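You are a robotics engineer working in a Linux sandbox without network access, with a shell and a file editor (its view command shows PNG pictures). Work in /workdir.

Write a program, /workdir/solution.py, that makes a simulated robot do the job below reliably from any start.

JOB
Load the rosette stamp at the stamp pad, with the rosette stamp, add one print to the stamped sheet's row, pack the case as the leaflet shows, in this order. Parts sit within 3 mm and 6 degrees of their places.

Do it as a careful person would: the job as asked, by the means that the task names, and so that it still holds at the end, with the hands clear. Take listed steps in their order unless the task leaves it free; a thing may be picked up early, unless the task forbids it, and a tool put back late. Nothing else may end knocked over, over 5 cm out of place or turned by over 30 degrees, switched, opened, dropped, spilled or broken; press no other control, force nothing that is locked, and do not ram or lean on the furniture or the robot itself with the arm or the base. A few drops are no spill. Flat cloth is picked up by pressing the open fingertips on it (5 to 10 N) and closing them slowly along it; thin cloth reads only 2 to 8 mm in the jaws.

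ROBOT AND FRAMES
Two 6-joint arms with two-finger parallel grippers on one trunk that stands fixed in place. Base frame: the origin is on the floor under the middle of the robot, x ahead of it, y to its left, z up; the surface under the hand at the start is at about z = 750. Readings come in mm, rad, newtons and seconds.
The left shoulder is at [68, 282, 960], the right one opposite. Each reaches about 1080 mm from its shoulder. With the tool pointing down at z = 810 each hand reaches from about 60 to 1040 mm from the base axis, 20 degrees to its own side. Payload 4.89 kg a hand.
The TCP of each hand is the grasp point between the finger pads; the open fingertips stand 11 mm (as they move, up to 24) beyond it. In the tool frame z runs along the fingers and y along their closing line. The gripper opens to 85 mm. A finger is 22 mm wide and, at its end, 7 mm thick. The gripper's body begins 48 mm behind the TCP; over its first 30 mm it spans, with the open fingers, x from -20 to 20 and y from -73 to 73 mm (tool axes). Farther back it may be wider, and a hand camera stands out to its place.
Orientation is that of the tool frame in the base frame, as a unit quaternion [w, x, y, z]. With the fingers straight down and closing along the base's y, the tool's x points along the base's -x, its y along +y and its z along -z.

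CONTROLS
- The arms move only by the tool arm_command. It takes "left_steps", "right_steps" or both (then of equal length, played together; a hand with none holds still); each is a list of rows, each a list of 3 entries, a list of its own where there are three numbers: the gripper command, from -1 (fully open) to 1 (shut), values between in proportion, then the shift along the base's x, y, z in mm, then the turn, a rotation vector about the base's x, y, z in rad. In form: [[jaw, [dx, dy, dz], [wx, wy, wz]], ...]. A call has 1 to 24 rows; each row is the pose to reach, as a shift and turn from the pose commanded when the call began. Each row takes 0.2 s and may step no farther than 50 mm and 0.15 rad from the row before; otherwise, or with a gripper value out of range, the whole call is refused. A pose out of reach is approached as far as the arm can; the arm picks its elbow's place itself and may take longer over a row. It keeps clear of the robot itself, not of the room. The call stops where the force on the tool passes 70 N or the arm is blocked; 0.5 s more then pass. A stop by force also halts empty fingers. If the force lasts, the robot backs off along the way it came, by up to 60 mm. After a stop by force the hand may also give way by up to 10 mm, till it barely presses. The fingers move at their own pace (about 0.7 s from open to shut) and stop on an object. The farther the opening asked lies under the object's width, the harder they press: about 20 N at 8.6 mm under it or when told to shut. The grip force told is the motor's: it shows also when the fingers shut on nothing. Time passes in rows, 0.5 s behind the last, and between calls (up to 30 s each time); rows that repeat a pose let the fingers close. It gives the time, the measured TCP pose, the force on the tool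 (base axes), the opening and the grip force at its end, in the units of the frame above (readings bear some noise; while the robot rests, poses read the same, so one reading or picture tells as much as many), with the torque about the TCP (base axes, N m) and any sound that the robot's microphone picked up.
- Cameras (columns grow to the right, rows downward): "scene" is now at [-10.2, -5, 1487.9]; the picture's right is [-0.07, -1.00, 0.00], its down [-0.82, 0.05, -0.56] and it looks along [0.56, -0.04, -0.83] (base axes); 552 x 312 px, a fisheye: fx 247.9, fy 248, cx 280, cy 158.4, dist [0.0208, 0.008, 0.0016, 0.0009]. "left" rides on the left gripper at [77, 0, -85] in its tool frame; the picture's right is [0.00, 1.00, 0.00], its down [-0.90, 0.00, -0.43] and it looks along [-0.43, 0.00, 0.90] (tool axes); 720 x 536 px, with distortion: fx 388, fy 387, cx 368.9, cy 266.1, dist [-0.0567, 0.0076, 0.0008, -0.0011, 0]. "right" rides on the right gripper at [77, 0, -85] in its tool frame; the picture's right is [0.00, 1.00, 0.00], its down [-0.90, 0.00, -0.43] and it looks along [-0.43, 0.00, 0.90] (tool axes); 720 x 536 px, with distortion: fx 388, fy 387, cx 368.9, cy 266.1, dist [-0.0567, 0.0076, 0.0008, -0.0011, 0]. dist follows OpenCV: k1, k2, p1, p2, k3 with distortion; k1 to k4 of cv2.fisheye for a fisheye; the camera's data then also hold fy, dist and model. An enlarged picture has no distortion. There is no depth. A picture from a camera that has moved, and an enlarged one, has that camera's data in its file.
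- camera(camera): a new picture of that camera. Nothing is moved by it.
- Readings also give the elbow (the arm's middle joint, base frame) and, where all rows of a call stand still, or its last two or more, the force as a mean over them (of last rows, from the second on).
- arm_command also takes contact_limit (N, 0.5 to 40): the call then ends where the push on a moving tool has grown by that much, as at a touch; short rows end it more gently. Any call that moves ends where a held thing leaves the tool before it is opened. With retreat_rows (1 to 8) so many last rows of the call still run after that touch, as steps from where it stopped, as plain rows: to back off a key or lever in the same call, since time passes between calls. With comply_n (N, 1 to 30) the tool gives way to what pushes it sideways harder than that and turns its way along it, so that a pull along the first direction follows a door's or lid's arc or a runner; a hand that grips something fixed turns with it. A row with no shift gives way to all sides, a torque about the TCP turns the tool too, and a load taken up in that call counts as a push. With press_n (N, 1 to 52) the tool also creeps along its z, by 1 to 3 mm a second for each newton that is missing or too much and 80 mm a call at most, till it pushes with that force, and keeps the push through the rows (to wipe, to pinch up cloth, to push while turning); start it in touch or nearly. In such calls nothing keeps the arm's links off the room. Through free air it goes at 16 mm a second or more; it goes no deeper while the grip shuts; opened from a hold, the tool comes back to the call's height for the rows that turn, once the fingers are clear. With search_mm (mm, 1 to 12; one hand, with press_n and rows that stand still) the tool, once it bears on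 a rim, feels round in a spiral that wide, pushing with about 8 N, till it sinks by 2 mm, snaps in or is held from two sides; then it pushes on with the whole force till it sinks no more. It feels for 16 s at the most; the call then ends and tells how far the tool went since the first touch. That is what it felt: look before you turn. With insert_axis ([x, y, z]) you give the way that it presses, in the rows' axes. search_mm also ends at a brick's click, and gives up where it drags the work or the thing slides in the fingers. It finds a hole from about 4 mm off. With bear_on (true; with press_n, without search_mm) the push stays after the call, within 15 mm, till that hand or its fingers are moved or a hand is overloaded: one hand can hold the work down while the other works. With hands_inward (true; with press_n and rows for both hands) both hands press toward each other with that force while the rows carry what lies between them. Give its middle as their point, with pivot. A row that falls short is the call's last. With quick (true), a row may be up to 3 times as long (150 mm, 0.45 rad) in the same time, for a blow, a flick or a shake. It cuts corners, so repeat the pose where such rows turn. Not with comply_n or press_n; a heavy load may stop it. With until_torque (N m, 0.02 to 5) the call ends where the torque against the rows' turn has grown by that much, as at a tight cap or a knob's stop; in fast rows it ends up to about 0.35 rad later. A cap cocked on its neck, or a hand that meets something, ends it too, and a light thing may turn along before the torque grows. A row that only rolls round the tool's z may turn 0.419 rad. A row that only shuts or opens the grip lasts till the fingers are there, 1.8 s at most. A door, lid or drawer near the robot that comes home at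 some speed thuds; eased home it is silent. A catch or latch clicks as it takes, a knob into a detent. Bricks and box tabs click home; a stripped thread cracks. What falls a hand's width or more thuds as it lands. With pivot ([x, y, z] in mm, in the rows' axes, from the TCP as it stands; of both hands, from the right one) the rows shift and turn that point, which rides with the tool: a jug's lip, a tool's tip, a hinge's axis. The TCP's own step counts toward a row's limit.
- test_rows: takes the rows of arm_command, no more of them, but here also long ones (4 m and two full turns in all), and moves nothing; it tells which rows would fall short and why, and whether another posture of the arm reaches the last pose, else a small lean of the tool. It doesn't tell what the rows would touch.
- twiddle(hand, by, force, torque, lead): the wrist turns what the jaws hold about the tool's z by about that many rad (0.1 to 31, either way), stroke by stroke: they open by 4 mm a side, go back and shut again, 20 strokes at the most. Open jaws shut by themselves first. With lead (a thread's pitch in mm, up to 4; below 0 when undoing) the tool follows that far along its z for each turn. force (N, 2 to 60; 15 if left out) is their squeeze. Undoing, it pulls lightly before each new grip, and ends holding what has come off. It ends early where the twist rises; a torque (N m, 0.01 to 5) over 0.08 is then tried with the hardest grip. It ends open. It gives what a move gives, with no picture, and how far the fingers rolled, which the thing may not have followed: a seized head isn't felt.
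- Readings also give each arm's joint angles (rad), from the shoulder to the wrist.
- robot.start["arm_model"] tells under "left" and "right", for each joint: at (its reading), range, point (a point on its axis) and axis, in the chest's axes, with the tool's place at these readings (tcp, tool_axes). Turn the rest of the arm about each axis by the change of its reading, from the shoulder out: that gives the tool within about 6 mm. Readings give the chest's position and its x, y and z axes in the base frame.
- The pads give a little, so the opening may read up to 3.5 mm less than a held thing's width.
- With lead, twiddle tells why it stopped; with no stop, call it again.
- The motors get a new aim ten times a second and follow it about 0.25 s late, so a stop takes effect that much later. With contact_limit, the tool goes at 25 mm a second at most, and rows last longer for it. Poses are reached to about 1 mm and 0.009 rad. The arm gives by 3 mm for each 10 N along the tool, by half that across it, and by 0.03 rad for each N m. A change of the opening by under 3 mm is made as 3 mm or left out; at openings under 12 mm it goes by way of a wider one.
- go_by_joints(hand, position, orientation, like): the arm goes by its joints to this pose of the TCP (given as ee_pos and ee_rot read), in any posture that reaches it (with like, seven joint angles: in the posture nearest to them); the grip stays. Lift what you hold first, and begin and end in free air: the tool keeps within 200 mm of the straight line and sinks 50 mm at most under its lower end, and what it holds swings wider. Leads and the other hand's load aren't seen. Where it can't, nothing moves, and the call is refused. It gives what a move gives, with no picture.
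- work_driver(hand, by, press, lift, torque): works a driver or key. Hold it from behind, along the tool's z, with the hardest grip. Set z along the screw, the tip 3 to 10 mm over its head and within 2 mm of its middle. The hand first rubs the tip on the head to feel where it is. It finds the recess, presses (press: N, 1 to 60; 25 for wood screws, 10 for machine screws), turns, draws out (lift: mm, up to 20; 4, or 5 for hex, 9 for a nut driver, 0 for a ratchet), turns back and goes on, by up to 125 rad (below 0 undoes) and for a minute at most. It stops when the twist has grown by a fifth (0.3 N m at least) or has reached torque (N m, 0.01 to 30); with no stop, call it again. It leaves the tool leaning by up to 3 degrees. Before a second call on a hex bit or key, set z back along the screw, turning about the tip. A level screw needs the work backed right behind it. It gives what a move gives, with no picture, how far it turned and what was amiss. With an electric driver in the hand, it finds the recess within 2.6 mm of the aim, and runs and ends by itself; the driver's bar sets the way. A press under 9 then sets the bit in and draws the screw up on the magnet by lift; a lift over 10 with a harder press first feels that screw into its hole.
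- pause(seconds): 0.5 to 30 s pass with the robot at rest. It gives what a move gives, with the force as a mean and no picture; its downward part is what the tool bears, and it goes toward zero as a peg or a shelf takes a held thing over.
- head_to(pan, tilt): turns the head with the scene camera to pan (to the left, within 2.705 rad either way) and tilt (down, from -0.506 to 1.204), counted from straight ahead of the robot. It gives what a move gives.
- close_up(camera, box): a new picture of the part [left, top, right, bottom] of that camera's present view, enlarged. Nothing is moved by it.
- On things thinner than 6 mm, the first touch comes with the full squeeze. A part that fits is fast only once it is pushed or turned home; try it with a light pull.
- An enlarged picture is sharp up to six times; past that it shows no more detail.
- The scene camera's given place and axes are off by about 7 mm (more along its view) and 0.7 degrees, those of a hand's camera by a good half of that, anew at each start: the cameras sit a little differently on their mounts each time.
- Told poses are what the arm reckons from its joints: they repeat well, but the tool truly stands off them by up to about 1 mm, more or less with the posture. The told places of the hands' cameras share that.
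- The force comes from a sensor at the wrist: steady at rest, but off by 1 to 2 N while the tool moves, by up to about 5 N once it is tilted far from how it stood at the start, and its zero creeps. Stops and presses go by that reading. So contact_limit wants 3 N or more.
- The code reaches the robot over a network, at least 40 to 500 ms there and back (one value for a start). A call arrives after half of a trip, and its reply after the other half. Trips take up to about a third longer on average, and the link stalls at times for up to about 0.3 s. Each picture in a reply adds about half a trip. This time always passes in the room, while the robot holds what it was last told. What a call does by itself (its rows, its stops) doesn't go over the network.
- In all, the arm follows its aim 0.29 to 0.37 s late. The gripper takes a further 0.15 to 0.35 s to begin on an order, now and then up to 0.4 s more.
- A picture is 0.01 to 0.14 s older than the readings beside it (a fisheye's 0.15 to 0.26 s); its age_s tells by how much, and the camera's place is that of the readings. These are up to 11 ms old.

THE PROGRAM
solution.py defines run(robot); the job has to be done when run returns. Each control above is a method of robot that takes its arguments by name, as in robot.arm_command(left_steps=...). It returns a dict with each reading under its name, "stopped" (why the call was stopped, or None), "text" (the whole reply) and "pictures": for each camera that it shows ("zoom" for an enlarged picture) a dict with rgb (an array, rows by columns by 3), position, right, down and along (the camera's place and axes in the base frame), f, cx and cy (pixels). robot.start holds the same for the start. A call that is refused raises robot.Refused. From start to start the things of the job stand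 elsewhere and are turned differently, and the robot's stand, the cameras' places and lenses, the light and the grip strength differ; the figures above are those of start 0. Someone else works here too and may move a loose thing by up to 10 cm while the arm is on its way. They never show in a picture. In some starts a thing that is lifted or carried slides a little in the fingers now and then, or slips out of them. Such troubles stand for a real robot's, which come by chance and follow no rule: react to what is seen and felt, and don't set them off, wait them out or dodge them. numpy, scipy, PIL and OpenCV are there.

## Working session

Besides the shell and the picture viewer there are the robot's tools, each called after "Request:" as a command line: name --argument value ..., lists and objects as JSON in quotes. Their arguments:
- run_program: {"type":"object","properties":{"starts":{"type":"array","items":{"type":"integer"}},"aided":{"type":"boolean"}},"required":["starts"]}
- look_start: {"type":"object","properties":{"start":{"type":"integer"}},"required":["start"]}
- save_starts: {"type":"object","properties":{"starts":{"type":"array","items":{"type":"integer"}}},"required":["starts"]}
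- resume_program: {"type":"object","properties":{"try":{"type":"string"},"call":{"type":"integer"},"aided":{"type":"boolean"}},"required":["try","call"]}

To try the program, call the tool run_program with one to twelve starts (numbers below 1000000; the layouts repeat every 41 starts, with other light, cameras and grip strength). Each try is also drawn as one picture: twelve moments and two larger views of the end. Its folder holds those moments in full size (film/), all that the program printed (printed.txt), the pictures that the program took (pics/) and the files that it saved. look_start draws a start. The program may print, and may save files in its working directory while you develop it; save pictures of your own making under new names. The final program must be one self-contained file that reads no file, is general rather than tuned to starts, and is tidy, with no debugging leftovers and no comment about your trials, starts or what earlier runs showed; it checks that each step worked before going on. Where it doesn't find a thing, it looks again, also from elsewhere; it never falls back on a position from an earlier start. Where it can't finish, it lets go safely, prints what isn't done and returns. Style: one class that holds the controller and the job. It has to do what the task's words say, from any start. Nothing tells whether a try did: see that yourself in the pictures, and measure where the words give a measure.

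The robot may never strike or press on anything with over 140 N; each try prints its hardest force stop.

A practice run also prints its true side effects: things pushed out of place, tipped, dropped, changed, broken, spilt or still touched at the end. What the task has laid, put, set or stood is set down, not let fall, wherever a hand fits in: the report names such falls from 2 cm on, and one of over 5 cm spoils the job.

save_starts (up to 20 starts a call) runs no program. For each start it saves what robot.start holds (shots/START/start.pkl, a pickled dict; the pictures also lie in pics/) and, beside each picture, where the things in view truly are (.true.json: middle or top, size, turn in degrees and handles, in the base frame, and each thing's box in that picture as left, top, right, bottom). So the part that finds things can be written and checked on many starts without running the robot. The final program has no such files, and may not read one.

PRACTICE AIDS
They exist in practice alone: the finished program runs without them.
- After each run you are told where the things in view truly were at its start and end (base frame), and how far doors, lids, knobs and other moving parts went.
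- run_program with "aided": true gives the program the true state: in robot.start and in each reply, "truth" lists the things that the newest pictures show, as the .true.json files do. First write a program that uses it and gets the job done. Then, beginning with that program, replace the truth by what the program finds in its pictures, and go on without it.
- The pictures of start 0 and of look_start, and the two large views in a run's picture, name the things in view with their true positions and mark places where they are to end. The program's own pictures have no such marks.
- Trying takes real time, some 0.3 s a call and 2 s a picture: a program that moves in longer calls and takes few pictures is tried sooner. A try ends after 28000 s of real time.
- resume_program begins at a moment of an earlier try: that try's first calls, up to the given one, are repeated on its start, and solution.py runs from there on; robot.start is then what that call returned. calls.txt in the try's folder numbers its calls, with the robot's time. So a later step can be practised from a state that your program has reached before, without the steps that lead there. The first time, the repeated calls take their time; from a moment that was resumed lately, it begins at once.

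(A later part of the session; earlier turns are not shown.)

```bash
cd /workdir && cat src/c_pictures.py src/d_controller.py
```

```text
# ---------------------------------------------------------------- pictures

def corrected(view, optics):
    """A view whose camera is shifted, turned and given another focal length by seven numbers."""
    camera, focal = view.told @ offset(optics[:6]), view.told_focal * (1 + optics[6])
    return Record(**{**vars(view), "camera": camera, "focal": focal})


def project(view, points):
    """The pixels at which points of the base frame show."""
    local = transform(inverse(view.camera), points)
    x, y = (local[..., k] / np.maximum(local[..., 2], 5.0) for k in (0, 1))
    k1, k2, p1, p2, k3 = view.distortion
    r2 = x * x + y * y
    radial = 1 + r2 * (k1 + r2 * (k2 + r2 * k3))
    bent = np.stack([x * radial + 2 * p1 * x * y + p2 * (r2 + 2 * x * x),
                     y * radial + 2 * p2 * x * y + p1 * (r2 + 2 * y * y)], axis=-1)
    return bent * view.focal + view.centre


def sample(image, pixels):
    pixels = np.clip(pixels, -100, 10000).astype(np.float32)
    return cv2.remap(image, pixels[..., 0], pixels[..., 1], cv2.INTER_LINEAR)


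def tones(rgb):
    """Log brightness and two log colour ratios, of which shadows change little but the first."""
    red, green, blue = np.moveaxis(np.log(np.asarray(rgb, np.float32) + 3), -1, 0)
    return np.stack([(red + green + blue) / 3, red - green, blue - green], axis=-1)


def white_balance(view):
    """The gains that make the grey gripper in a picture look grey."""
    grey = view.rgb[cv2.erode(1 - view.clear, np.ones((21, 21))) > 0].mean(axis=0)
    return grey.mean() / grey


def rectify(view, plane, half, grain):
    """The picture laid on a square of a plane's x and y, and where it shows that plane."""
    steps = np.arange(-round(half / grain), round(half / grain) + 1) * grain
    x, y = np.meshgrid(steps, steps)
    pixels = project(view, transform(plane, np.dstack([x, y, 0 * x])))
    shrink = grain * view.focal[0] / np.linalg.norm(view.camera[:3, 3] - plane[:3, 3])
    image = cv2.GaussianBlur(view.rgb, (0, 0), max(0.3, 0.4 * shrink))
    return sample(image, pixels), sample(view.clear, pixels) > 0.99


def peaks(score, count, spacing):
    """The highest separate peaks of a square map, as (score, cells from its middle, index)."""
    score, middle, found = score.copy(), (len(score) - 1) / 2, []
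    for _ in range(count):
        row, column = np.unravel_index(np.argmax(score), score.shape)
        found.append((score[row, column], np.array([column - middle, row - middle]), (row, column)))
        cv2.circle(score, (int(column), int(row)), int(spacing), -1.0, -1)
    return found


def match(image, pattern, mask, angles):
    """For each place of a square pattern in the image, its best correlation over the angles, and that angle."""
    middle = (len(pattern) - 1) // 2
    best, best_angle = -1.0, 0.0
    for angle in angles:
        turn = cv2.getRotationMatrix2D((middle, middle), -np.degrees(angle), 1.0)
        template, counted = (cv2.warpAffine(layer, turn, mask.shape, borderMode=cv2.BORDER_REPLICATE)
                             for layer in (pattern, mask))
        score = cv2.matchTemplate(image, template, cv2.TM_CCOEFF_NORMED, mask=(counted > 0.5).astype(np.uint8))
        score[~(np.abs(score) <= 1)] = 0
        best, best_angle = np.maximum(best, score), np.where(score > best, angle, best_angle)
    return best, best_angle


def painted(layers, half, grain, ground):
    """A square picture of layers of (outlines, colour) on a plain ground."""
    middle = round(half / grain)
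    side = 2 * middle + 1
    fine = np.full((4 * side, 4 * side, np.size(ground)), ground, np.float32)
    for outlines, colour in layers:
        for outline in outlines:
            corners = np.round(((outline / grain + middle) * 4 + 1.5) * 16).astype(np.int32)
            cv2.fillPoly(fine, [corners], np.ravel(colour).astype(float).tolist(), cv2.LINE_8, 4)
    return cv2.resize(fine, (side, side), interpolation=cv2.INTER_AREA)


def label_places(view, plane, radius):
    """Poses on a plane, within a radius of its origin, at which a label's ring shows, the nearest first."""
    grain = 0.2
    brightness = tones(rectify(view, plane, radius + 5.4, grain)[0])[..., 0]
    lines = cv2.morphologyEx(brightness, cv2.MORPH_BLACKHAT, cv2.getStructuringElement(cv2.MORPH_ELLIPSE, (7, 7)))
    ring = painted([([circle(LABEL)], 1), ([circle(0.872 * LABEL)], 0)], 5.4, grain, 0)
    mask = painted([([circle(5.4)], 1), ([circle(3.3)], 0)], 5.4, grain, 0)
    score = match(cv2.GaussianBlur(lines, (0, 0), 1.2), cv2.GaussianBlur(ring, (0, 0), 1.2), mask, [0.0])[0]
    places = [cells * grain for value, cells, _ in peaks(score, 3, 8 / grain) if value > 0.4]
    return [plane @ pose(*place) for place in sorted(places, key=np.linalg.norm)]


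def read_emblem(view, label, name):
    """How well a stamp's emblem matches the picture at a label, and the label's pose turned the least to suit it."""
    def details(image):
        return cv2.GaussianBlur(image, (0, 0), 1.2) - cv2.GaussianBlur(image, (0, 0), 4.0)

    grain, half = LABEL / 40, 180 // FOLDS[name]
    darkness = -tones(rectify(view, label, 1.3 * LABEL, grain)[0])[..., 0]
    pattern, disc = (painted(layers, 1.2, 1 / 40, 0) for layers in (emblem(name), [([circle(1)], 1)]))
    score, angle = match(details(darkness), details(pattern), disc, np.radians(np.arange(-half, half)))
    best, cells, index = peaks(score, 1, 1)[0]
    return best, label @ pose(*(cells * grain), 0, angle[index])


def likeness(image, colour):
    """For each pixel, from 0 to 1, how near its hue is to a colour's; deep shadows do not count."""
    seen = tones(image)
    return np.exp(-np.sum((seen - tones(colour))[..., 1:] ** 2, axis=-1) / 0.06) * np.clip(seen[..., 0] - 2.7, 0, 1)


def sketch_places(view, model, middle, radius):
    """Poses near the middle at which the picture resembles a thing's sketch, the best first."""
    grain, balance = 3.0, np.float32([1, 2, 2])
    image, shown = rectify(view, pose(*middle[:2], DESK + 0.6 * model.height), radius + model.radius + 3 * grain, grain)
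    if not shown.any():
        return []
    image = tones(image) * balance
    image[~shown] = np.median(image[shown], axis=0)
    layers = [([outline], colour) for outline, colour in model.sketch]
    pattern = tones(painted(layers, model.radius + 3 * grain, grain, DESK_COLOUR)) * balance
    mask = cv2.dilate(painted([([model.sketch[0][0]], 1)], model.radius + 3 * grain, grain, 0), np.ones((7, 7)))
    score, angle = match(image, pattern, mask, turns(72))
    return [pose(*(middle[:2] + cells * grain), DESK, angle[index])
            for value, cells, index in peaks(score, 2, 12) if value > 0.2]


def colour_places(view, colour, middle, radius, height=14):
    """Poses near the middle at which the picture has a stamp-sized patch of a colour, the best first."""
    grain = 1.5
    image, shown = rectify(view, pose(*middle[:2], DESK + height), radius, grain)
    inner, outer = (painted([([circle(size)], 1)], 30, grain, 0) for size in (12, 28))
    outer -= painted([([circle(20)], 1)], 30, grain, 0)
    score = cv2.filter2D(likeness(image, colour) * shown, -1, inner / inner.sum() - 1.5 * outer / outer.sum())
    return [pose(*(middle[:2] + cells * grain), DESK) for value, cells, _ in peaks(score, 6, 14) if value > 0.15]


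def model_edges(view, model, where, screens):
    """The points of a thing's outline and marks that should show, their directions and colour steps."""
    eye = transform(inverse(where), view.camera[:3, 3])
    groups = []
    for parts, step in model.bodies:
        for part in parts:
            pixels = project(view, transform(where, part.corners)).astype(np.float32)
            points, directions = along(part.corners[cv2.convexHull(pixels, False, True, False)[:, 0]], model.spacing)
            outward = np.cross(points - eye, directions)
            beside = points + 0.15 * outward / np.linalg.norm(outward, axis=1, keepdims=True)
            shown = ~np.any([pierces(other, eye, beside, 0.0, end=9.0) for other in parts], axis=0)
            groups.append((points[shown], directions[shown], np.tile(step, (shown.sum(), 1))))
    for printed in model.marks:
        points, directions = along(printed.loop, 0.7 * model.spacing)
        shown = np.ones(len(points), bool)
        if printed.window is not None:
            at_deck = points + (eye - points) * (DECK - points[:, 2:]) / (eye[2] - points[:, 2:])
            window = printed.window.astype(np.float32)
            shown = np.array([cv2.pointPolygonTest(window, tuple(point[:2]), False) > 0 for point in at_deck])
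        groups.append((points[shown], directions[shown], np.tile(printed.step, (shown.sum(), 1))))
    points, directions, steps = (np.vstack(column) for column in zip(*groups))
    shown = sample(view.clear, project(view, transform(where, points))[None])[0] > 0.99
    for screen, place in screens:
        local = inverse(place) @ where
        for part in screen.parts:
            shown &= ~pierces(part, transform(local, eye), transform(local, points), 0.3)
    return points[shown], directions[shown], steps[shown]


def seen_edges(view, model, where, screens, reach):
    """For each model edge point, the likeliest edge of the picture within reach of it."""
    points, directions, steps = model_edges(view, model, where, screens)
    if len(points) < 12:
        return None
    pixels = project(view, transform(where, points))
    tangents = project(view, transform(where, points + 0.1 * directions)) - pixels
    tangents /= np.linalg.norm(tangents, axis=1, keepdims=True)
    inward = np.c_[tangents[:, 1], -tangents[:, 0]]
    scale = view.focal[0] / np.linalg.norm(view.camera[:3, 3] - where[:3, 3])
    span = max(reach * scale, 2.0)
    places = np.linspace(-1.5, 1.5, 49) * span
    blur = max(0.7, span / 8)
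    image = cv2.GaussianBlur(view.rgb, (0, 0), 0.7 * blur)
    across = pixels[:, None] + places[:, None] * inward[:, None]
    profile = sum(sample(image, across + k * 2 * blur * tangents[:, None]) for k in (-1, 0, 1)) / 3
    cell = places[1] - places[0]
    slope = gaussian_filter1d(profile, 0.7 * blur / cell, axis=1, order=1) * blur / cell
    strength = np.where(steps.any(axis=1)[:, None], np.einsum("nsk,nk->ns", slope, steps),
                        np.linalg.norm(slope, axis=2))
    before, here, after = strength[:, :-2], strength[:, 1:-1], strength[:, 2:]
    merit = np.where((here >= before) & (here > after), here, 0) * np.exp(-(places[1:-1] / span) ** 2)
    best = np.arange(len(points)), merit.argmax(axis=1)
    shift = 0.5 * (before - after)[best] / np.minimum((before - 2 * here + after)[best], -1e-6)
    found = pixels + (places[1:-1][best[1]] + cell * np.clip(shift, -1, 1))[:, None] * inward
    contrast = merit[best] / (profile.mean(axis=(1, 2)) + 15)
    return Record(view=view, points=points, directions=directions, found=found, inward=inward, scale=scale,
                  weight=np.clip(contrast / 0.03 - 0.3, 0, 1))


def misfit(edges, view, where):
    """How far, in mm, the edges seen lie from those of the thing at a pose."""
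    return np.sum((project(view, transform(where, edges.points)) - edges.found) * edges.inward, axis=1) / edges.scale


def solve(errors, weight, start, spread, tolerance):
    """Robust least squares over parameters that are expected within their spread of zero."""
    values = np.array(start, float)
    free = np.flatnonzero(spread)
    for _ in range(5):
        error = errors(values)
        slopes = np.array([errors(values + 0.01 * spread * (np.arange(len(values)) == k)) - error
                           for k in free]).T / 0.01
        trust = weight / (1 + (error / tolerance) ** 2) ** 2 / (3 * tolerance) ** 2
        normal = slopes.T @ (slopes * trust[:, None]) + np.eye(len(free))
        values[free] -= spread[free] * np.linalg.solve(normal, slopes.T @ (trust * error) + values[free] / spread[free])
    return values


def fit_shape(view, model, guess, spread, scopes, screens=(), frame=None):
    """Fit a shape to the edges within ever smaller scopes of it. It may shift and turn in the frame (else its
    own) by about the spread. Gives its pose and the share of its edges that the picture bears out,
    which counts as none if only those that run one way are."""
    frame = guess if frame is None else frame
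    inner = inverse(frame) @ guess
    values, edges = np.zeros(6), None
    for scope in scopes:
        edges = seen_edges(view, model, frame @ offset(values) @ inner, screens, scope)
        if edges is None:
            return guess, 0.0
        values = solve(lambda v: misfit(edges, view, frame @ offset(v) @ inner), edges.weight,
                       values, spread, max(scope / 2, 0.7 / edges.scale))
    where = frame @ offset(values) @ inner
    borne_out = edges.weight * (np.abs(misfit(edges, view, where)) < max(0.4, 1.0 / edges.scale))
    expected, crosswise = (np.linalg.eigvalsh(edges.directions.T * share @ edges.directions)[1]
                           for share in (1.0, borne_out))
    return where, np.mean(borne_out) if crosswise > min(4, 0.3 * expected - 1) else 0.0


# ---------------------------------------------------------------- the controller and the job

# How far a fit expects a thing to be shifted along and turned about x, y and z.
STANDING = np.array([5, 5, 0.7, 0.002, 0.002, 0.1])
ASKEW = np.array([5, 5, 5, 0.1, 0.1, 0.1])
ROUGHLY = np.array([15, 15, 15, 0.01, 0.01, 0.3])
IN_JAWS = np.array([2, 1, 2, 0.01, 0.05, 0.02])
SHIFTED = np.array([5, 5, 10, 0, 0, 0])
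TIPPED = np.array([0, 0, 0, 0.1, 0.1, 0])
GOOD_FIT = {**dict.fromkeys(SHAPES, 0.65), "pad": 0.55, "hood": 0.5}
BEST_FIT = {**dict.fromkeys(SHAPES, 0.91), "hood": 0.74}
OVERVIEW, WORK_WIDTH = 390, 960
PAPER_GAP = 1.2
TRIES = 10


class Setback(Exception):
    """A step has not worked, and may be tried again."""


class StampJob:
    """Controls both arms and their cameras, and does the job."""

    def __init__(self, robot):
        self.robot = robot
        self.state = dict(robot.start)
        self.jaws = dict.fromkeys(SIDE, JAWS)
        self.held = dict.fromkeys(SIDE)
        self.optics = {hand: np.zeros(7) for hand in SIDE}
        self.gains = dict.fromkeys(SIDE, 1.0)
        self.lens = {hand: self.as_view(hand, robot.start["pictures"][hand]) for hand in SIDE}
        self.gains = {hand: white_balance(self.lens[hand]) for hand in SIDE}
        self.resting = dict.fromkeys(SIDE, False)
        self.at, self.first_at = {}, {}
        self.packed = set()
        self.misses = []
        self.print_place = None
        self.pressed = False
        self.steps_done = 0

    # ------------------------------------------------------------ moving

    def tool(self, hand):
        w, x, y, z = self.state[f"{hand}_ee_rot"]
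        matrix = pose(*self.state[f"{hand}_ee_pos"])
        matrix[:3, :3] = Rotation.from_quat([x, y, z, w]).as_matrix()
        return matrix

    def free_hands(self):
        return [hand for hand in SIDE if not self.held[hand]]

    def opening(self, hand):
        return self.state[f"{hand}_opening"]

    def lift_force(self, hand):
        return self.state[f"{hand}_ft_force"][2]

    def play(self, hand, poses, **options):
        """Send poses as rows; false if the arm was stopped on the way or fell short."""
        origin = self.tool(hand)
        jaw = 1 - 2 * self.jaws[hand] / JAWS
        for first in range(0, len(poses), 24):
            part = poses[first:first + 24]
            rows = [[jaw, (step[:3, 3] - origin[:3, 3]).tolist(),
                     Rotation.from_matrix(step[:3, :3] @ origin[:3, :3].T).as_rotvec().tolist()] for step in part]
            self.state.update(self.robot.arm_command(**{f"{hand}_steps": rows}, **options))
            self.check_holds()
            if self.state["stopped"] or np.linalg.norm((self.tool(hand) - part[-1])[:3, 3]) > 12:
                return False
            origin = part[-1]
        return True

    def check_holds(self):
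        """Notice when a held thing has left the fingers."""
        for hand, load in self.held.items():
            if load and self.opening(hand) < load.model.width - 4:
                self.held[hand] = None
                self.at[load.name] = levelled(self.tool(hand) @ load.pose, DESK)
                raise Setback(f"the {load.name} slipped out of the fingers")

    def line(self, hand, start, end, stride):
        """Poses on a straight line, turning the way round that the wrist allows."""
        def numbers(tool):
            yaw, pitch, roll = Rotation.from_matrix((tool @ DOWNWARD)[:3, :3]).as_euler("ZYX")
            bearing = posture(hand, tool)[0]
            return np.r_[tool[:3, 3], bearing + wrap(yaw - bearing), pitch, roll]

        first = numbers(start)
        change = numbers(end) - first
        count = int(max(np.linalg.norm(change[:3]) / stride, np.linalg.norm(change[3:]) / 0.11)) + 1
        return [pose(*(first + change * (k + 1) / count)) @ DOWNWARD for k in range(count)]

    def path(self, hand, waypoints, stride):
        poses = [self.tool(hand)]
        for waypoint in waypoints:
            poses += self.line(hand, poses[-1], waypoint, stride)
        return poses[1:]

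    def move(self, hand, *waypoints, stride=40.0):
        """Move through free air."""
        self.play(hand, self.path(hand, waypoints, stride))
        if self.state["stopped"]:
            raise Setback(f"the {hand} arm was stopped: {self.state['stopped']}")

    def feel(self, hand, *waypoints, stride, limit):
        """Move until the tool touches something; true if it did not get to the end."""
        return not self.play(hand, self.path(hand, waypoints, stride), contact_limit=limit)

    def set_jaws(self, hand, opening):
        self.jaws[hand] = opening
        self.play(hand, [self.tool(hand)])

    def travel(self, hand, target, height=TRAVEL_HEIGHT):
        """Go to a pose at no less than a height on the way, with the other hand out of the way."""
        self.rest("left" if hand == "right" else "right")
        self.resting[hand] = False
        self.cross(hand, target, height)

    def cross(self, hand, target, height):
        up, over = (raised(end, max(0.0, height - end[2, 3])) for end in (self.tool(hand), target))
        self.move(hand, up, up, over, over, target, stride=30.0 if self.held[hand] else 45.0)

    def rest(self, hand):
        if not self.resting[hand]:
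            self.jaws[hand] = JAWS
            self.cross(hand, hand_pose(*RESTS[hand]), TRAVEL_HEIGHT)
            self.resting[hand] = True

    # ------------------------------------------------------------ looking

    def as_view(self, hand, picture):
        """A picture with its camera, and a mask of the part that the gripper leaves clear."""
        tool = self.tool(hand)
        told = pose(*transform(tool, CAMERA_PLACE))
        axes = np.array([picture[axis] for axis in ("right", "down", "along")]).T
        told[:3, :3] = Rotation.from_matrix(axes).as_matrix()
        view = corrected(Record(rgb=picture["rgb"].astype(np.float32) * self.gains[hand], tool=tool, told=told,
                                told_focal=np.array([picture["f"], picture.get("fy", picture["f"])]),
                                centre=np.array([picture["cx"], picture["cy"]]),
                                distortion=picture.get("dist", np.zeros(5))), self.optics[hand])
        view.clear = np.zeros(view.rgb.shape[:2], np.float32)
        view.clear[4:-4, 4:-4] = 1
        for part in gripper(self.opening(hand)):
            hull = cv2.convexHull(np.clip(project(view, transform(tool, part.corners)), -9000, 9000).astype(np.int32))
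            cv2.fillConvexPoly(view.clear, hull, 0)
            cv2.polylines(view.clear, [hull], True, 0, int(view.focal[0] / 55))
        return view

    def look(self, hand):
        self.state.update(self.robot.camera(camera=hand))
        return self.as_view(hand, self.state["pictures"][hand])

    def look_close(self, hand, point, radius):
        """An enlarged picture of what lies within a radius of a point."""
        lens = corrected(self.lens[hand], self.optics[hand])
        lens.camera = self.tool(hand) @ inverse(lens.tool) @ lens.camera
        size = np.array(lens.rgb.shape[1::-1])
        reach = radius * lens.focal[1] / np.linalg.norm(point - lens.camera[:3, 3])
        half = size / size[1] * np.clip(reach, 44, size[1] / 2)
        middle = np.clip(project(lens, point), half, size - half)
        self.state.update(self.robot.close_up(camera=hand, box=[int(k) for k in np.r_[middle - half, middle + half]]))
        return self.as_view(hand, self.state["pictures"]["zoom"])

    def look_at(self, hand, name, where):
        """A picture of a thing, enlarged unless the thing is big."""
        model = SHAPES[name]
        if model.radius > 100:
            return self.look(hand)
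        return self.look_close(hand, transform(where, [0, 0, model.height / 2]), max(model.radius + 8, 34))

    def face(self, hand, point, distance, turn=0.0, lean=-0.1):
        """Bring the camera over a point, tipped toward the shoulder as far as reach and room demand."""
        bearing = posture(hand, hand_pose(*point))[0]
        tool = hand_pose(0, 0, 0, bearing + turn, lean)
        tool[:3, 3] = -tool[:3, :3] @ (distance * SIGHT + CAMERA_PLACE)
        for tip in np.arange(0, 1.0, 0.05):
            target = pose(*point, bearing, -tip) @ pose(yaw=-bearing) @ tool
            room = clearance(transform(target, hand_points(JAWS)), self.obstacles(None))
            if posture(hand, target)[1] < EASY_STRETCH and room > 15:
                break
        self.travel(hand, target)

    def others(self, name):
        """All things but one, standing or held, as (shape, pose)."""
        things = [(SHAPES[other], where) for other, where in self.at.items() if other != name]
        return things + [(load.model, self.tool(hand) @ load.pose)
                         for hand, load in self.held.items() if load and load.name != name]

    def fit(self, view, name, guess, spread, reach, frame=None):
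        """Fit a thing's shape to a picture in which other things hide parts of it. The case counts as
        a little lower, so that what barely stands out of it is not taken as hidden."""
        screens = [(model, raised(where, -2.0 * (model is SHAPES["case"]))) for model, where in self.others(name)
                   if model is not SHAPES[name] or apart(where, guess) > 20]
        if name == "case" and self.packed and apart(self.at["case"], guess) > 4:
            screens += [(SHAPES[part], guess @ PLACES[part]) for part in self.packed]
        outline = STAMP_AND_DIE if name in COLOURS and toppled(guess) else SHAPES[name]
        return fit_shape(view, outline, guess, spread, np.geomspace(reach, 0.6, 5), screens, frame)

    def best_fit(self, view, name, starts, spread, reaches, frame=None):
        """The best of the fits from several starts; a later one has to be clearly better."""
        best = starts[0], 0.0
        for start, reach in product(starts, reaches):
            where, quality = self.fit(view, name, start, spread, reach, frame)
            if quality > best[1] + 0.04:
                best = where, quality
            if best[1] > BEST_FIT[name]:
                break
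        return best

    def support(self, view, name, where, quality):
        """How many points of a thing's outline bear a fit out."""
        return quality * len(model_edges(view, SHAPES[name], where, self.others(name))[0])

    def calibrate(self, hand):
        """Work out how a hand's camera sits on its mount, from views of the case from several sides."""
        self.glimpse(hand, "case")
        case, views = levelled(self.at["case"], DESK), []
        for turn, lean in ((-1.1, 0.0), (0.0, 0.45), (1.1, 0.0)):
            self.face(hand, case[:3, 3], 240, turn, lean)
            views.append(self.look(hand))

        def errors(values):
            return np.concatenate([misfit(seen, corrected(seen.view, values[:7]), case @ offset(values[7:]))
                                   for seen in edges])

        values, spread = np.zeros(13), np.array([5, 5, 7, 0.01, 0.01, 0.01, 0.01, 10, 10, 0.3, 0, 0, 0.05])
        for scope in np.geomspace(10, 1.2, 7):
            edges = [seen_edges(corrected(view, values[:7]), SHAPES["case"], case @ offset(values[7:]),
                                self.others("case"), scope) for view in views]
            if None in edges:
                raise Setback("the case is out of sight")
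            weight = np.concatenate([seen.weight for seen in edges])
            values = solve(errors, weight, values, spread, scope / 2)
        borne_out = weight * (np.abs(errors(values)) < 0.6)
        if min(map(np.mean, np.split(borne_out, np.cumsum([len(seen.weight) for seen in edges[:-1]])))) < 0.7:
            raise Setback("the views of the case do not agree")
        self.optics[hand], self.at["case"] = values[:7], case @ offset(values[7:])
```

```bash
cd /workdir && cat src/e_finding.py src/f_handling.py
```

```text
    # ------------------------------------------------------------ finding things

    def note(self, name, where):
        """Record a thing's pose; what is packed goes along with the case."""
        for other in self.packed if name == "case" else ():
            self.at[other] = where @ inverse(self.at["case"]) @ self.at[other]
        self.at[name] = unspun(where) if toppled(where) else where
        self.first_at.setdefault(name, where)

    def over_case(self, points):
        """Whether any of some points lies over the case."""
        return clearance(level(points[:, :2], DESK + 2), [(SHAPES["case"], self.at["case"])]) < 0

    def footings(self, name, where):
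        """The heights at which a thing may stand at a place."""
        if name in PLACES and self.over_case(where[None, :3, 3]):
            return [DESK + PLACES[name][2, 3], DESK + DECK]
        return [DESK + 2, DESK] if name == "lid" else [DESK]

    def measure(self, view, name, guess):
        """A thing's pose near a guess, level on its footing unless the picture says otherwise, and its fit."""
        fits = [(*self.fit(view, name, levelled(guess, z), STANDING, 7), z) for z in self.footings(name, guess)]
        where, quality, _ = max(fits, key=lambda found: found[1] - 0.1 * abs(found[0][2, 3] - found[2]))
        if quality < 0.93 and name not in ("case", "sheet"):
            axes = [(0, 0), *polar([0.13] * 4), *polar([0.28] * 8), *polar([0.45] * 8)]
            starts = [raised(start, max(0.0, DESK - transform(start, SHAPES[name].corners)[:, 2].min()))
                      for start in tipped(where, where @ pose(z=12), axes)]
            askew, gain = self.best_fit(view, name, starts, ASKEW, [7])
            if gain > quality + (0.2 if name == "hood" or tilt(askew) < 0.06 else 0.06):
                return askew, gain
        return where, quality

    def measure_stamp(self, view, name, guess, radius):
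        """A stamp's pose, if it shows within a radius of a guess: its label tells its place, its outline its tilt."""
        def outline_fit(label):
            return self.fit(view, name, label @ inverse(TOP), TIPPED, 2.0, label)

        for label in label_places(view, guess @ TOP, radius):
            where, quality = None, 0.5
            for start in tipped(label, label, [(0, 0), *polar([0.2] * 6)]):
                fitted, share = outline_fit(fit_shape(view, PLAIN_RING, start, SHIFTED, (1.0, 0.7, 0.5))[0])
                if share > quality + 0.05:
                    where, quality = fitted, share
                if quality > 0.93:
                    break
            if where is not None:
                score, label = read_emblem(view, fit_shape(view, PLAIN_RING, where @ TOP, SHIFTED, (0.7, 0.5))[0], name)
                if score > 0.85:
                    exact = fit_shape(view, LABELS[name], label, SHIFTED + TIPPED, (0.4, 0.3, 0.2))[0]
                    return outline_fit(pose(*(exact - label)[:3, 3]) @ label)[0]
        return None

    def standing_stamp(self, view, name, guess, radius):
        """Measure a stamp that is not held and record its pose; false if it does not show near the guess."""
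        where = self.measure_stamp(view, name, guess, radius)
        if where is not None:
            top = where @ TOP
            self.note(name, where if tilt(where) > 0.1 else levelled(top, top[2, 3] - STAMP_HEIGHT))
        return where is not None

    def fallen_stamp(self, view, name, guess):
        """Measure a stamp that leans or lies on its side and record its pose; false if none shows near the guess."""
        fits = [self.fit(view, name, middle @ pose(z=z, yaw=turn) @ stance, ASKEW, 5, raised(middle, z + 12))
                for z in (0, DECK, HOOD_ROOF)
                for middle in colour_places(view, COLOURS[name], guess[:3, 3], 40, z + 14)[:1]
                for turn, stance in product(turns(16), FALLEN)]
        fits = [self.fit(view, name, where, ASKEW, 3, where @ pose(z=12)) for where, quality in fits if quality > 0.55]
        fits = [(where, quality) for where, quality in fits
                if self.support(view, name, where, quality) > 45
                and -4 < clearance(transform(where, STAMP_AND_DIE.corners), self.obstacles(name)) < 9]
        for where, quality in sorted(fits, key=lambda found: -found[1])[:3]:
            if toppled(where) and quality > 0.85:
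                self.note(name, where)
                return True
            if not toppled(where) and self.standing_stamp(view, name, where, 6):
                return True
        return False

    def still_there(self, view, name):
        """Measure a thing anew near its known pose; false if it is no longer there."""
        known = self.at[name]
        if name in WELLS and not toppled(known):
            return self.standing_stamp(view, name, known, 4)
        flat = tilt(known) < 0.04
        if flat:
            known = levelled(known, min(self.footings(name, known), key=lambda z: abs(z - known[2, 3])))
        where, quality = self.best_fit(view, name, [known], STANDING if flat else ASKEW, (2.5, 4))
        if quality > GOOD_FIT[name] and apart(where, known) < 4:
            self.note(name, where)
            return True
        return False

    def confirm(self, hand, name):
        """Look at a thing from where the hand is; false if it is no longer where it was."""
        return self.still_there(self.look_at(hand, name, self.at[name]), name)

    def search(self, hand, name):
        """Yield guesses at a thing's pose, each with its picture: round where it was last seen, round its
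        part of the desk, and on all sides of that. No place is offered more than twice."""
        points = [self.at[name][:2, 3]] if name in self.at else []
        points += list(np.array([(0, 0), (0, 200), (-200, 0), (0, -200)]) + ZONES[name])
        offered = []
        if not self.held[hand]:
            self.jaws[hand] = JAWS
        for number, (x, y) in enumerate(points):
            point = np.array([x, y, DESK])
            self.face(hand, point, OVERVIEW, 0.6 * (number % 2))
            view = self.look(hand)
            for guess in self.guesses(view, name, point):
                if sum(apart(guess, other) < 25 for other in offered) < 2:
                    offered.append(guess)
                    yield view, guess

    def glimpse(self, hand, name):
        """Get a big thing's rough pose, for which the camera need not be calibrated."""
        for view, guess in self.search(hand, name):
            where, quality = self.fit(view, name, guess, ROUGHLY, 8)
            if quality > 0.6:
                return self.note(name, where)
        raise Setback(f"the {name} is nowhere to be seen")

    def find(self, hand, name):
        """Look for a thing, from elsewhere too, until its pose is known; gives the picture that shows it."""
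        examine = self.examine_stamp if name in COLOURS else self.examine
        known = [(None, self.at[name])] if name in self.at else []
        for (_, guess), turn in zip(chain(known, self.search(hand, name)), cycle((0.0, -0.5, 0.5))):
            view = examine(hand, name, guess, turn)
            if view:
                return view
        raise Setback(f"the {name} is nowhere to be seen")

    def guesses(self, view, name, point):
        """The likeliest poses of a thing in a wide picture of what lies round a point."""
        if name in COLOURS:
            places = colour_places(view, COLOURS[name], point, 260)
            places.sort(key=lambda where: clearance(raised(where, 6)[None, :3, 3], self.others(name)) < 6)
        elif name == "hood":
            knobs = colour_places(view, WOOD, point, 260, height=50)[:3]
            places = [where for knob in knobs for where in sketch_places(view, SHAPES[name], knob[:3, 3], 3)[:1]]
        else:
            places = sketch_places(view, SHAPES[name], point, 200)
        return [where for where in places if not self.off_limits(view, where)][:3]

    def off_limits(self, view, where):
        """Whether what shows at a place is on or behind the leaflet, or far aside among the desk's other tools."""
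        if "leaflet" not in self.at:
            return False
        eye, point = transform(inverse(self.at["leaflet"]), [view.camera[:3, 3], raised(where, 14)[:3, 3]])
        return (abs(where[1, 3] - self.at["sheet"][1, 3]) > WORK_WIDTH / 2 or point[1] > 130
                or pierces(SHAPES["leaflet"].parts[0], eye, point[None], 0.0)[0])

    def examine(self, hand, name, guess, turn):
        """Measure a box-like thing from close by; gives the picture if it is near the guess."""
        middle = np.r_[guess[:2, 3], DESK + 10]
        across = wrap(heading(guess) + np.pi / 2 - posture(hand, hand_pose(*middle))[0], np.pi)
        distance = OVERVIEW if name == "sheet" else 150 + 0.8 * SHAPES[name].radius
        self.face(hand, middle, distance, np.clip(across, -0.8, 0.8) + turn, -0.26 if name == "hood" else -0.1)
        view = self.look_at(hand, name, guess)
        starts = [guess]
        if name in ("pad", "lid"):
            starts.append(guess @ pose(y=-6 * (name == "lid"), yaw=np.pi))
            if name in self.at:
                starts = [max(starts, key=lambda start: np.cos(heading(start) - heading(self.at[name])))]
        where, quality = max((self.measure(view, name, start) for start in starts), key=lambda found: found[1])
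        if quality > GOOD_FIT[name]:
            self.note(name, where)
            return view
        return None

    def examine_stamp(self, hand, name, guess, turn):
        """Measure and read the stamp near a guess from close by; gives the picture if it is the one asked for."""
        self.face(hand, np.r_[guess[:2, 3], DESK + 4], 185, turn)
        view = self.look_at(hand, name, levelled(guess, DESK + 4))
        twins = sorted((other for other in WELLS if COLOURS[other] == COLOURS[name]), key=lambda other: other != name)
        for height, twin in product((4, 19, 34), twins):
            if self.standing_stamp(view, twin, levelled(guess, DESK + height), 20):
                return view if twin == name else None
        return view if self.fallen_stamp(view, name, guess) else None

    def note_stamps(self, hand, names):
        """Note roughly where some stamps stand, so that the fingers keep clear of them."""
        point = np.r_[ZONES[names[0]], DESK]
        self.face(hand, point, OVERVIEW)
        view = self.look(hand)
        for name in names:
            for where in self.guesses(view, name, point)[:1]:
                self.at[name] = where

    def bare_spots(self, hand, middle, radius):
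        """The places round a point that have bare desk within a radius, the nearest first."""
        self.face(hand, middle, 340)
        grain = 4.0
        image, shown = rectify(self.look(hand), pose(*middle), 240, grain)
        contrast = tones(image) - np.median(tones(image)[shown], axis=0)
        bare = shown & (contrast[..., 0] < 0.55) & (np.linalg.norm(contrast[..., 1:], axis=-1) < 0.3)
        bare = cv2.copyMakeBorder(cv2.medianBlur(bare.astype(np.uint8), 3)[1:-1, 1:-1], *[1] * 4, cv2.BORDER_CONSTANT)
        room = cv2.distanceTransform(bare, cv2.DIST_L2, 5) * grain
        shifts = np.argwhere(room > radius)[:, ::-1] * grain - 240
        return [middle[:2] + shift for shift in sorted(shifts, key=np.linalg.norm)]

    def free_spot(self, name, aside):
        """A free spot for a thing in front of the sheet, if possible so far to the left of the sheet's middle."""
        hand = self.holder(name) or self.nearer_hand(name)
        radius = max(SHAPES[name].radius, 35) + 25
        for left in (aside, 200, 30) if hand == "left" else (30, 130):
            for x, y in self.bare_spots(hand, transform(self.at["sheet"], [-left, -235, 0]), radius):
                if clearance(level(circle(radius - 20, x, y), DESK + 5), self.others(None)) >= 20:
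                    return pose(x, y, DESK)
        raise Setback("there is no free spot on the desk")

    def prints(self, hand, place):
        """The middles of the prints that show near a place on the sheet, in the sheet's frame."""
        centre, grain = self.at["sheet"] @ place, 0.5
        image, shown = rectify(self.look_close(hand, centre[:3, 3], 58), centre, 75, grain)
        outline = transform(inverse(place), level(rectangle(207, 294), 0))[:, :2]
        paper = shown & (painted([([outline], 1)], 75, grain, 0) > 0.99)
        if not paper.any():
            return []
        ink = tones(image)[..., 2]
        ink = np.where(paper, ink - np.median(ink[paper]), 0)
        pattern = painted([([circle(PRINT)], 1), ([circle(0.65 * PRINT)], 0.3)], PRINT + 3, grain, 0)
        score = match(ink, pattern, np.ones_like(pattern), [0.0])[0]
        depth = cv2.matchTemplate(ink, (pattern - pattern.mean()) / pattern.var() / pattern.size, cv2.TM_CCORR)
        score[depth < 0.02] = 0
        return [transform(place, [*(cells * grain), 0])[:2] for value, cells, _ in peaks(score, 8, 30) if value > 0.5]

    # ------------------------------------------------------------ handling things

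    def obstacles(self, name, later=False):
        """What the hand and a thing have to keep clear of, now or once the earlier parts are packed."""
        things = [(SHAPES[other], where) for other, where in self.at.items() if other not in (name, "sheet")]
        if later and name in WELLS:
            things += [(SHAPES["lid"], self.at["case"] @ PLACES["lid"])]
        return things + [(TABLE, np.eye(4))]

    def strain(self, hand, tool, opening, obstacles):
        """How awkward a tool pose is; infinite if the arm cannot take it or the hand hits something."""
        _, stretch, roll = posture(hand, tool)
        stretch = max(stretch, posture(hand, raised(tool, 50))[1])
        if stretch > FULL_STRETCH or abs(roll) > WRIST_ROLL or tilt(tool @ DOWNWARD) > FULL_LEAN:
            return np.inf
        room = clearance(transform(tool, hand_points(opening)), obstacles)
        if room < 0.5:
            return np.inf
        return max(0.0, stretch - EASY_STRETCH) / 12 + max(0.0, 5 - room) / 3 + 0.15 * roll ** 2

    def best_place(self, hand, name, grip, base, places, later=False):
        """Of the places on a base, the least awkward one for a grip, with its strain."""
        opening, obstacles = SHAPES[name].width + 9, self.obstacles(name, later)
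        frame = self.at[base] if base else np.eye(4)
        return min(((self.strain(hand, frame @ place @ grip, opening, obstacles), place) for place in places),
                   key=lambda option: option[0])

    def distrust(self, hand, tool):
        """A cost for a grip with the fingers where they have missed before, and for a hand posed as it was then."""
        return sum(2 * (apart(tool, missed) < 15 and abs(tool[:3, 1] @ missed[:3, 1]) > 0.9)
                   + (apart(tool, missed) < 60 and other == hand and np.trace(tool[:3, :3].T @ missed[:3, :3]) > 2.7)
                   for other, missed in self.misses)

    def choose_grip(self, name, stations):
        """The least awkward free hand and grip for taking a thing and bringing it to each station,
        a (base, places) pair."""
        best, choice = np.inf, None
        for grip, hand in product(sorted(SHAPES[name].grips, key=lambda grip: grip[2, 2]), self.free_hands()):
            cost = (4 * (np.pi - tilt(grip)) + 1.5 * (name == "pad" and abs(grip[0, 3]) > 15)
                    + self.resting[hand] + self.distrust(hand, self.at[name] @ grip))
            for base, places in [(name, [np.eye(4)])] + stations:
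                if cost < best:
                    cost += self.best_place(hand, name, grip, base, places, later=base == "case")[0]
            if cost < best:
                best, choice = cost, (hand, grip)
        return choice

    def pick(self, hand, name, grip):
        """Grip a thing and lift it. The fingers come straight down, but pass under a toppled stamp's rim."""
        model = SHAPES[name]
        approach = pose(z=-20 * toppled(self.at[name]))
        self.jaws[hand] = model.width + 9
        self.travel(hand, raised(self.at[name] @ grip @ approach, 50))
        unmoved = self.confirm(hand, name)
        target = self.at[name] @ grip
        if not unmoved:
            self.misses.append((hand, target))
            raise Setback(f"the {name} is not where it was seen")
        blocked = self.feel(hand, raised(target @ approach, 25), target @ approach, target, stride=5, limit=7)
        if not blocked:
            self.set_jaws(hand, 0.0)
        if blocked or abs(self.opening(hand) - model.width) > 3.5:
            self.misses.append((hand, target))
            self.set_jaws(hand, model.width + 9)
            self.move(hand, raised(self.tool(hand), 50))
            raise Setback(f"the fingers did not {'get down to' if blocked else 'close on'} the {name}")
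        origin = self.at.pop(name)
        self.held[hand] = Record(name=name, model=model, origin=origin, pose=inverse(self.tool(hand)) @ origin)
        self.packed.discard(name)
        lifted = self.tool(hand)
        self.move(hand, raised(lifted, 8), raised(lifted, 16), raised(lifted, 34), stride=6)

    def carry(self, hand, where):
        """Bring the held thing over a pose, as low as is safe on the way."""
        load = self.held[hand]
        target = where @ inverse(load.pose)
        points = np.vstack([hand_points(round(load.model.width)), transform(load.pose, load.model.skin)])
        obstacles = self.obstacles(load.name)
        for height in (42, 52, 68, 90):
            ends = [raised(end, DESK + height - (end @ load.pose)[2, 3]) for end in (self.tool(hand), target)]
            if all(clearance(transform(step, points), obstacles) > 7 for step in self.line(hand, *ends, 12.0)):
                break
        self.travel(hand, raised(target, DESK + 42 - where[2, 3]), ends[1][2, 3])

    def inspect_hold(self, hand):
        """Measure how the held thing sits in the fingers: by its label if that can be read, else by its outline."""
        load, tool = self.held[hand], self.tool(hand)
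        guess, stamp = tool @ load.pose, load.name in WELLS
        view = self.look_at(hand, load.name, guess)
        readings = (self.measure_stamp(view, load.name, raised(guess, -slide), 12) for slide in (0, 4, 8) if stamp)
        where = next((reading for reading in readings if reading is not None), None)
        if where is None:
            pads = tool @ pose(z=15)
            starts = tipped(guess, pads, [(0, pitch) for pitch in (0, -0.12, 0.12, -0.24, 0.24)])
            if load.name == "hood":
                starts += [guess @ pose(y=slide, yaw=twist)
                           for slide, twist in product((0, -7, 7), (0, -0.08, 0.08, -0.16, 0.16))][1:]
            where, quality = self.best_fit(view, load.name, starts, 2 * IN_JAWS, (1.5, 4, 8), pads)
            if quality < (0.85 if stamp else 0.55):
                self.put_back(hand)
                raise Setback(f"the {load.name} cannot be made out in the fingers")
        load.pose = inverse(tool) @ where

    def hover(self, hand, base, places):
        """Hold the thing over a place on a base; gives the tool pose at which it would stand there.
        If the base has moved, it is looked for; a big thing would block the view and is first put back."""
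        load = self.held[hand]
        strain, place = self.best_place(hand, load.name, inverse(load.pose), base, places)
        if strain == np.inf:
            self.put_back(hand)
            raise Setback(f"the {load.name} cannot be brought to its place in this grip")
        self.carry(hand, self.at[base] @ place if base else place)
        if base is None:
            load.origin = place
        elif not self.confirm(hand, base):
            if load.name not in WELLS:
                self.put_back(hand)
            self.find(hand, base)
            raise Setback(f"the {base} has been moved")
        self.inspect_hold(hand)
        return (self.at[base] @ place if base else place) @ inverse(load.pose)

    def way_in(self, name, base):
        """The shifts from its seat through which a thing comes down. A stamp stops just short of touching, so
        that it leaves no mark. The lid goes round the pad before it is centred in the bay, and keeps to the
        back until the finger there has passed the pad's back wall."""
        if name != "lid" or base is None:
            return [pose(z=z) for z in ((7, 1.0) if name in WELLS else (13, -2.5))]
        x, y = (inverse(self.at[base] @ PLACES["pad"]) @ self.at["pad"])[:2, 3]
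        back, front = min(y + 1.3, 1.9), y - 0.5
        way = [(x, back, 13), (x, back, 8), (0, back, 7), (0, back, 4.1), (0, front, 3.9), (0, front, 3.7),
               (0, front, -2.5)]
        return [pose(*self.at[base][:3, :3] @ shift) for shift in way]

    def put(self, hand, base, places):
        """Set the held thing down by feel at one of the places on a base. A thing that catches on a rim is
        tried a little to each side."""
        name = self.held[hand].name
        for aside in ([], polar([0.9] * 4), polar([1.3] * 6)):
            seat = self.hover(hand, base, places)
            way = [shift @ seat for shift in self.way_in(name, base)]
            self.move(hand, raised(way[0], 12), raised(way[0], 1), stride=6)
            for x, y in [(0, 0), *aside]:
                self.feel(hand, *(pose(x, y) @ step for step in way), stride=1.05, limit=4)
                if self.tool(hand)[2, 3] - seat[2, 3] < 2.7:
                    return self.let_go(hand)
                self.move(hand, raised(self.tool(hand), way[0][2, 3] + 1 - self.tool(hand)[2, 3]), stride=3)
            self.move(hand, raised(self.tool(hand), 20), stride=5)
        self.put_back(hand)
        raise Setback(f"the {name} does not go into its place")

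    def put_back(self, hand):
        """Set the held thing down by feel where it was taken from, or on the free spot it was brought to."""
        load = self.held[hand]
        self.carry(hand, load.origin)
        self.feel(hand, raised(load.origin, -8) @ inverse(load.pose), stride=2, limit=4)
        self.let_go(hand)

    def let_go(self, hand):
        load, self.held[hand] = self.held[hand], None
        self.at[load.name] = self.tool(hand) @ load.pose
        self.set_jaws(hand, load.model.width + 9)
        tool = self.tool(hand)
        self.move(hand, raised(tool, 10), raised(tool, 25), raised(tool, 60), stride=12)

    def press(self, hand, seat, force=10.0):
        """Press straight down for a moment, from over the tool pose at which the touch is expected."""
        self.move(hand, raised(seat, 14), raised(seat, 3), stride=6)
        unloaded, reached = self.lift_force(hand), 0.0
        self.feel(hand, raised(seat, -1.5), stride=1.0, limit=force)
        for _ in range(6):
            reached = self.lift_force(hand) - unloaded
            if reached > force - 1 or abs(self.tool(hand)[2, 3] - seat[2, 3]) > 2.8:
                break
            self.move(hand, raised(self.tool(hand), -min(GIVE * (force - reached), 2.5)), stride=1.0)
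        self.play(hand, [self.tool(hand)] * 3)
        miss = abs(self.tool(hand)[2, 3] - seat[2, 3])
        self.move(hand, raised(self.tool(hand), 12), raised(self.tool(hand), 36), stride=4)
        if reached < 0.7 * force or miss > 2.8:
            raise Setback("the stamp could not be pressed down")
```

```bash
cd /workdir && cat src/g_job.py
```

```text
    # ------------------------------------------------------------ the job

    def nearer_hand(self, name):
        """The free hand that is better placed for looking at a thing."""
        place = self.at[name][:2, 3] if name in self.at else ZONES[name]
        return min(self.free_hands(),
                   key=lambda hand: np.linalg.norm(place - SHOULDER[:2] * [1, SIDE[hand]]) + 100 * self.resting[hand])

    def holder(self, name):
        return next((hand for hand, load in self.held.items() if load and load.name == name), None)

    def take(self, name, stations, relay=True):
        """Have a thing in a grip that suits the stations, by way of a free spot if need be; gives the hand."""
        if not self.holder(name):
            self.find(self.nearer_hand(name), name)
            if toppled(self.at[name]):
                self.stand_up(name)
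            choice = self.choose_grip(name, stations)
            if relay and (not choice or self.distrust(choice[0], self.at[name] @ choice[1]) > 3):
                self.set_aside(name)
                return self.take(name, stations, relay=False)
            if not choice:
                raise Setback(f"there is no way to take the {name}")
            self.pick(choice[0], name, choice[1])
        return self.holder(name)

    def stand_up(self, name):
        """Set a toppled stamp down on a free spot, so nearly upright that it rights itself. Where no grip
        allows that, it is first laid down there, within easier reach."""
        spot = self.free_spot(name, 30)
        for stance in (pose(z=7.5, pitch=0.8), pose(z=9, pitch=0.95), LYING):
            places = [spot @ pose(yaw=turn) @ stance for turn in turns(12)]
            choice = self.choose_grip(name, [(None, places)])
            if choice:
                hand, grip = choice
                self.pick(hand, name, grip)
                self.held[hand].origin = self.best_place(hand, name, grip, None, places)[1]
                self.put_back(hand)
                self.find(hand, name)
                break
        if toppled(self.at[name]):
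            raise Setback(f"the {name} lies on its side")

    def set_aside(self, name, aside=30):
        """Move a thing to a free spot of the desk, turned about as it will lie in the case, or the hood back
        to where it first stood."""
        if name == "hood":
            places = [self.first_at[name] @ pose(yaw=turn) for turn in turns(2)]
        else:
            spot = self.free_spot(name, aside)
            places = [spot @ pose(yaw=heading(self.at["case"]) + turn) for turn in (0, -0.6, 0.6, -1.2, 1.2)]
        hand = self.take(name, [(None, places)], relay=False)
        if name == "lid" and "pad" not in self.at:
            self.note("pad", self.held[hand].origin @ inverse(LID_ON_PAD))
        self.put(hand, None, places)

    def find_sheet(self):
        """Find the sheet, and the leaflet that stands behind it; open fingers would hide the leaflet's sides."""
        self.find("left", "sheet")
        if abs(wrap(heading(self.at["sheet"]) + np.pi / 2)) > np.pi / 2:
            self.note("sheet", self.at["sheet"] @ pose(yaw=np.pi))
        self.set_jaws("left", 0.0)
        view, self.jaws["left"] = self.look("left"), JAWS
        fits = [self.fit(view, "leaflet", self.at["sheet"] @ pose(x, y), 4 * STANDING, 20)
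                for x, y in product(range(0, 130, 30), (175, 195, 215))]
        self.note("leaflet", max(fits, key=lambda found: self.support(view, "leaflet", *found))[0])

    def plan_print(self):
        """Find the sheet's row of prints, and work out where the next one belongs."""
        for x, y in product((-50, 50), (120, -120, 0)):
            self.face("left", transform(self.at["sheet"], [x, y, 0]), 220)
            if not self.confirm("left", "sheet"):
                self.find("left", "sheet")
                raise Setback("the sheet has been moved")
            row = np.array(self.prints("left", pose(x, y)))
            if len(row) > 1:
                axis, place = np.argmax(np.ptp(row, axis=0)), row.mean(axis=0)
                pitch = np.ptp(row[:, axis]) / (len(row) - 1)
                place[axis] -= np.sign(place[axis]) * pitch * (len(row) + 1) / 2
                self.print_place = pose(*place)
                return
        raise Setback("the sheet shows no row of prints")

    def paper(self, height=0.0):
        """The places on the sheet for the stamp that is to print."""
        return "sheet", [self.print_place @ pose(z=height, yaw=turn) for turn in turns(12)]

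    def load_stamp(self):
        hand = self.take("rosette", [self.paper()])
        self.press(hand, self.hover(hand, "pad", [pose(0, -1, FELT, turn) for turn in turns(12)]))

    def press_print(self):
        """Stand the stamp on the sheet and press on its top. Unlike a held stamp it then lies quite flat,
        and does not push the paper aside."""
        hand = self.take("rosette", [self.paper()])
        footing = np.clip(self.held[hand].origin[2, 3] - self.at["sheet"][2, 3], 0, 1.5)
        self.put(hand, *self.paper(footing + PAPER_GAP))
        if not (self.confirm(hand, "sheet") and self.confirm(hand, "rosette")):
            self.find(hand, "sheet")
            self.find(hand, "rosette")
        stamp = self.at["rosette"]
        if apart(stamp, self.at["sheet"] @ self.print_place) > 1.8 or tilt(stamp) > 0.05:
            raise Setback("the stamp does not stand in the row")
        tops = [levelled(stamp, DESK) @ pose(yaw=turn) @ pinch(0, 11 * np.cos(lean), STAMP_HEIGHT, 0, lean)
                for lean in (0.25, 0.4, 0.55) for turn in turns(24)]
        top = min(tops, key=lambda tool: self.strain(hand, tool, 0, self.obstacles("rosette")) - 4 * tilt(tool))
        self.jaws[hand] = 0.0
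        self.move(hand, raised(self.tool(hand), 10), raised(top, 45))
        self.pressed = True
        self.press(hand, top)

    def print_shows(self):
        """Lift the stamp off the sheet and look for the new print."""
        hand = self.take("rosette", [])
        self.face(hand, (self.at["sheet"] @ self.print_place)[:3, 3], 200)
        if not self.confirm(hand, "sheet"):
            self.find(hand, "sheet")
            raise Setback("the sheet has been moved")
        return any(apart(pose(*middle), self.print_place) < 8 for middle in self.prints(hand, self.print_place))

    def make_print(self):
        """Load the rosette stamp and print with it; a press is repeated only if it has left no print."""
        if not (self.pressed and self.persist(self.print_shows)):
            self.persist(self.load_stamp)
            self.press_print()
            if not self.persist(self.print_shows):
                raise Setback("the stamp has left no print")

    def in_place(self, name):
        error = inverse(self.at["case"] @ PLACES[name]) @ self.at[name]
        room_for_lid = name != "pad" or abs(error[1, 3]) < 1.3
        return (room_for_lid and np.linalg.norm(error[:2, 3]) < 2.2 and abs(error[2, 3]) < 3.0
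                and tilt(error) < 0.05 and abs(wrap(heading(error), 2 * np.pi / FOLDS[name])) < 0.06)

    def pack(self, name):
        if name in COVERED and not self.holder(name):
            self.check_under(name)
        station = "case", [PLACES[name] @ pose(yaw=turn) for turn in turns(FOLDS[name])]
        hand = self.take(name, [station])
        self.put(hand, *station)
        self.still_there(self.find(hand, name), "case")
        if not self.in_place(name):
            raise Setback(f"the {name} does not sit right")
        self.packed.add(name)

    def check_under(self, cover):
        """See that the parts that go under a cover are in their places, and pack again any that is not.
        A cover that has come down wrongly on the case is first taken off."""
        self.find(self.nearer_hand(cover), cover)
        if self.over_case(transform(self.at[cover], SHAPES[cover].skin)):
            self.persist(self.set_aside, cover)
        hand = self.nearer_hand("case")
        self.find(hand, "case")
        for name in COVERED[cover]:
            if not (name in self.packed and self.confirm(hand, name) and self.in_place(name)):
                self.packed.discard(name)
                self.find(self.nearer_hand(name), name)
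                if self.in_place(name):
                    self.packed.add(name)
                else:
                    self.persist(self.pack, name)

    def persist(self, step, *arguments):
        """Try a step again after a setback; each step carries on from how things then are."""
        for tries_left in reversed(range(TRIES)):
            try:
                return step(*arguments)
            except Setback as setback:
                if not tries_left:
                    raise
                print(f"Trying again: {setback}.")

    def steps(self):
        def packing(*names):
            return [(f"pack the {name}", self.pack, name) for name in names]

        return [("find the case", self.calibrate, "right"),
                ("find the hood", self.find, "right", "hood"),
                ("calibrate the left camera", self.calibrate, "left"),
                ("find the sheet", self.find_sheet),
                ("find the row of prints", self.plan_print),
                ("find the rosette", self.find, "left", "rosette"),
                ("find the star", self.find, "left", "star"),
                ("take the lid off the pad", self.set_aside, "lid", 180),
                ("bring the pad within reach of both hands", self.set_aside, "pad"),
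                ("load the rosette stamp and add the print", self.make_print),
                ("free both hands for packing", self.set_aside, "rosette", 300),
                *packing("pad", "lid", "rosette", "star"),
                ("find the stamps in the tray", self.note_stamps, "right", list(COLOURS)[2:]),
                *packing("heart", "sun", "moon", "flower", "arrow", "hood")]

    def withdraw(self):
        """Set down whatever is held and take both hands clear."""
        for hand in sorted(SIDE, key=self.resting.get):
            with suppress(Setback, self.robot.Refused):
                if self.held[hand]:
                    self.persist(self.put_back, hand)
                self.persist(self.rest, hand)

    def work(self):
        steps = self.steps()
        try:
            for _, *step in steps[self.steps_done:]:
                self.persist(*step)
                self.steps_done += 1
            print("The print is made and the case is packed.")
        except (Setback, self.robot.Refused) as trouble:
            print(f"Stopped: {trouble}.")
            print("Not done: " + "; ".join(title for title, *_ in steps[self.steps_done:]) + ".")
        self.withdraw()


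def run(robot):
    StampJob(robot).work()
```

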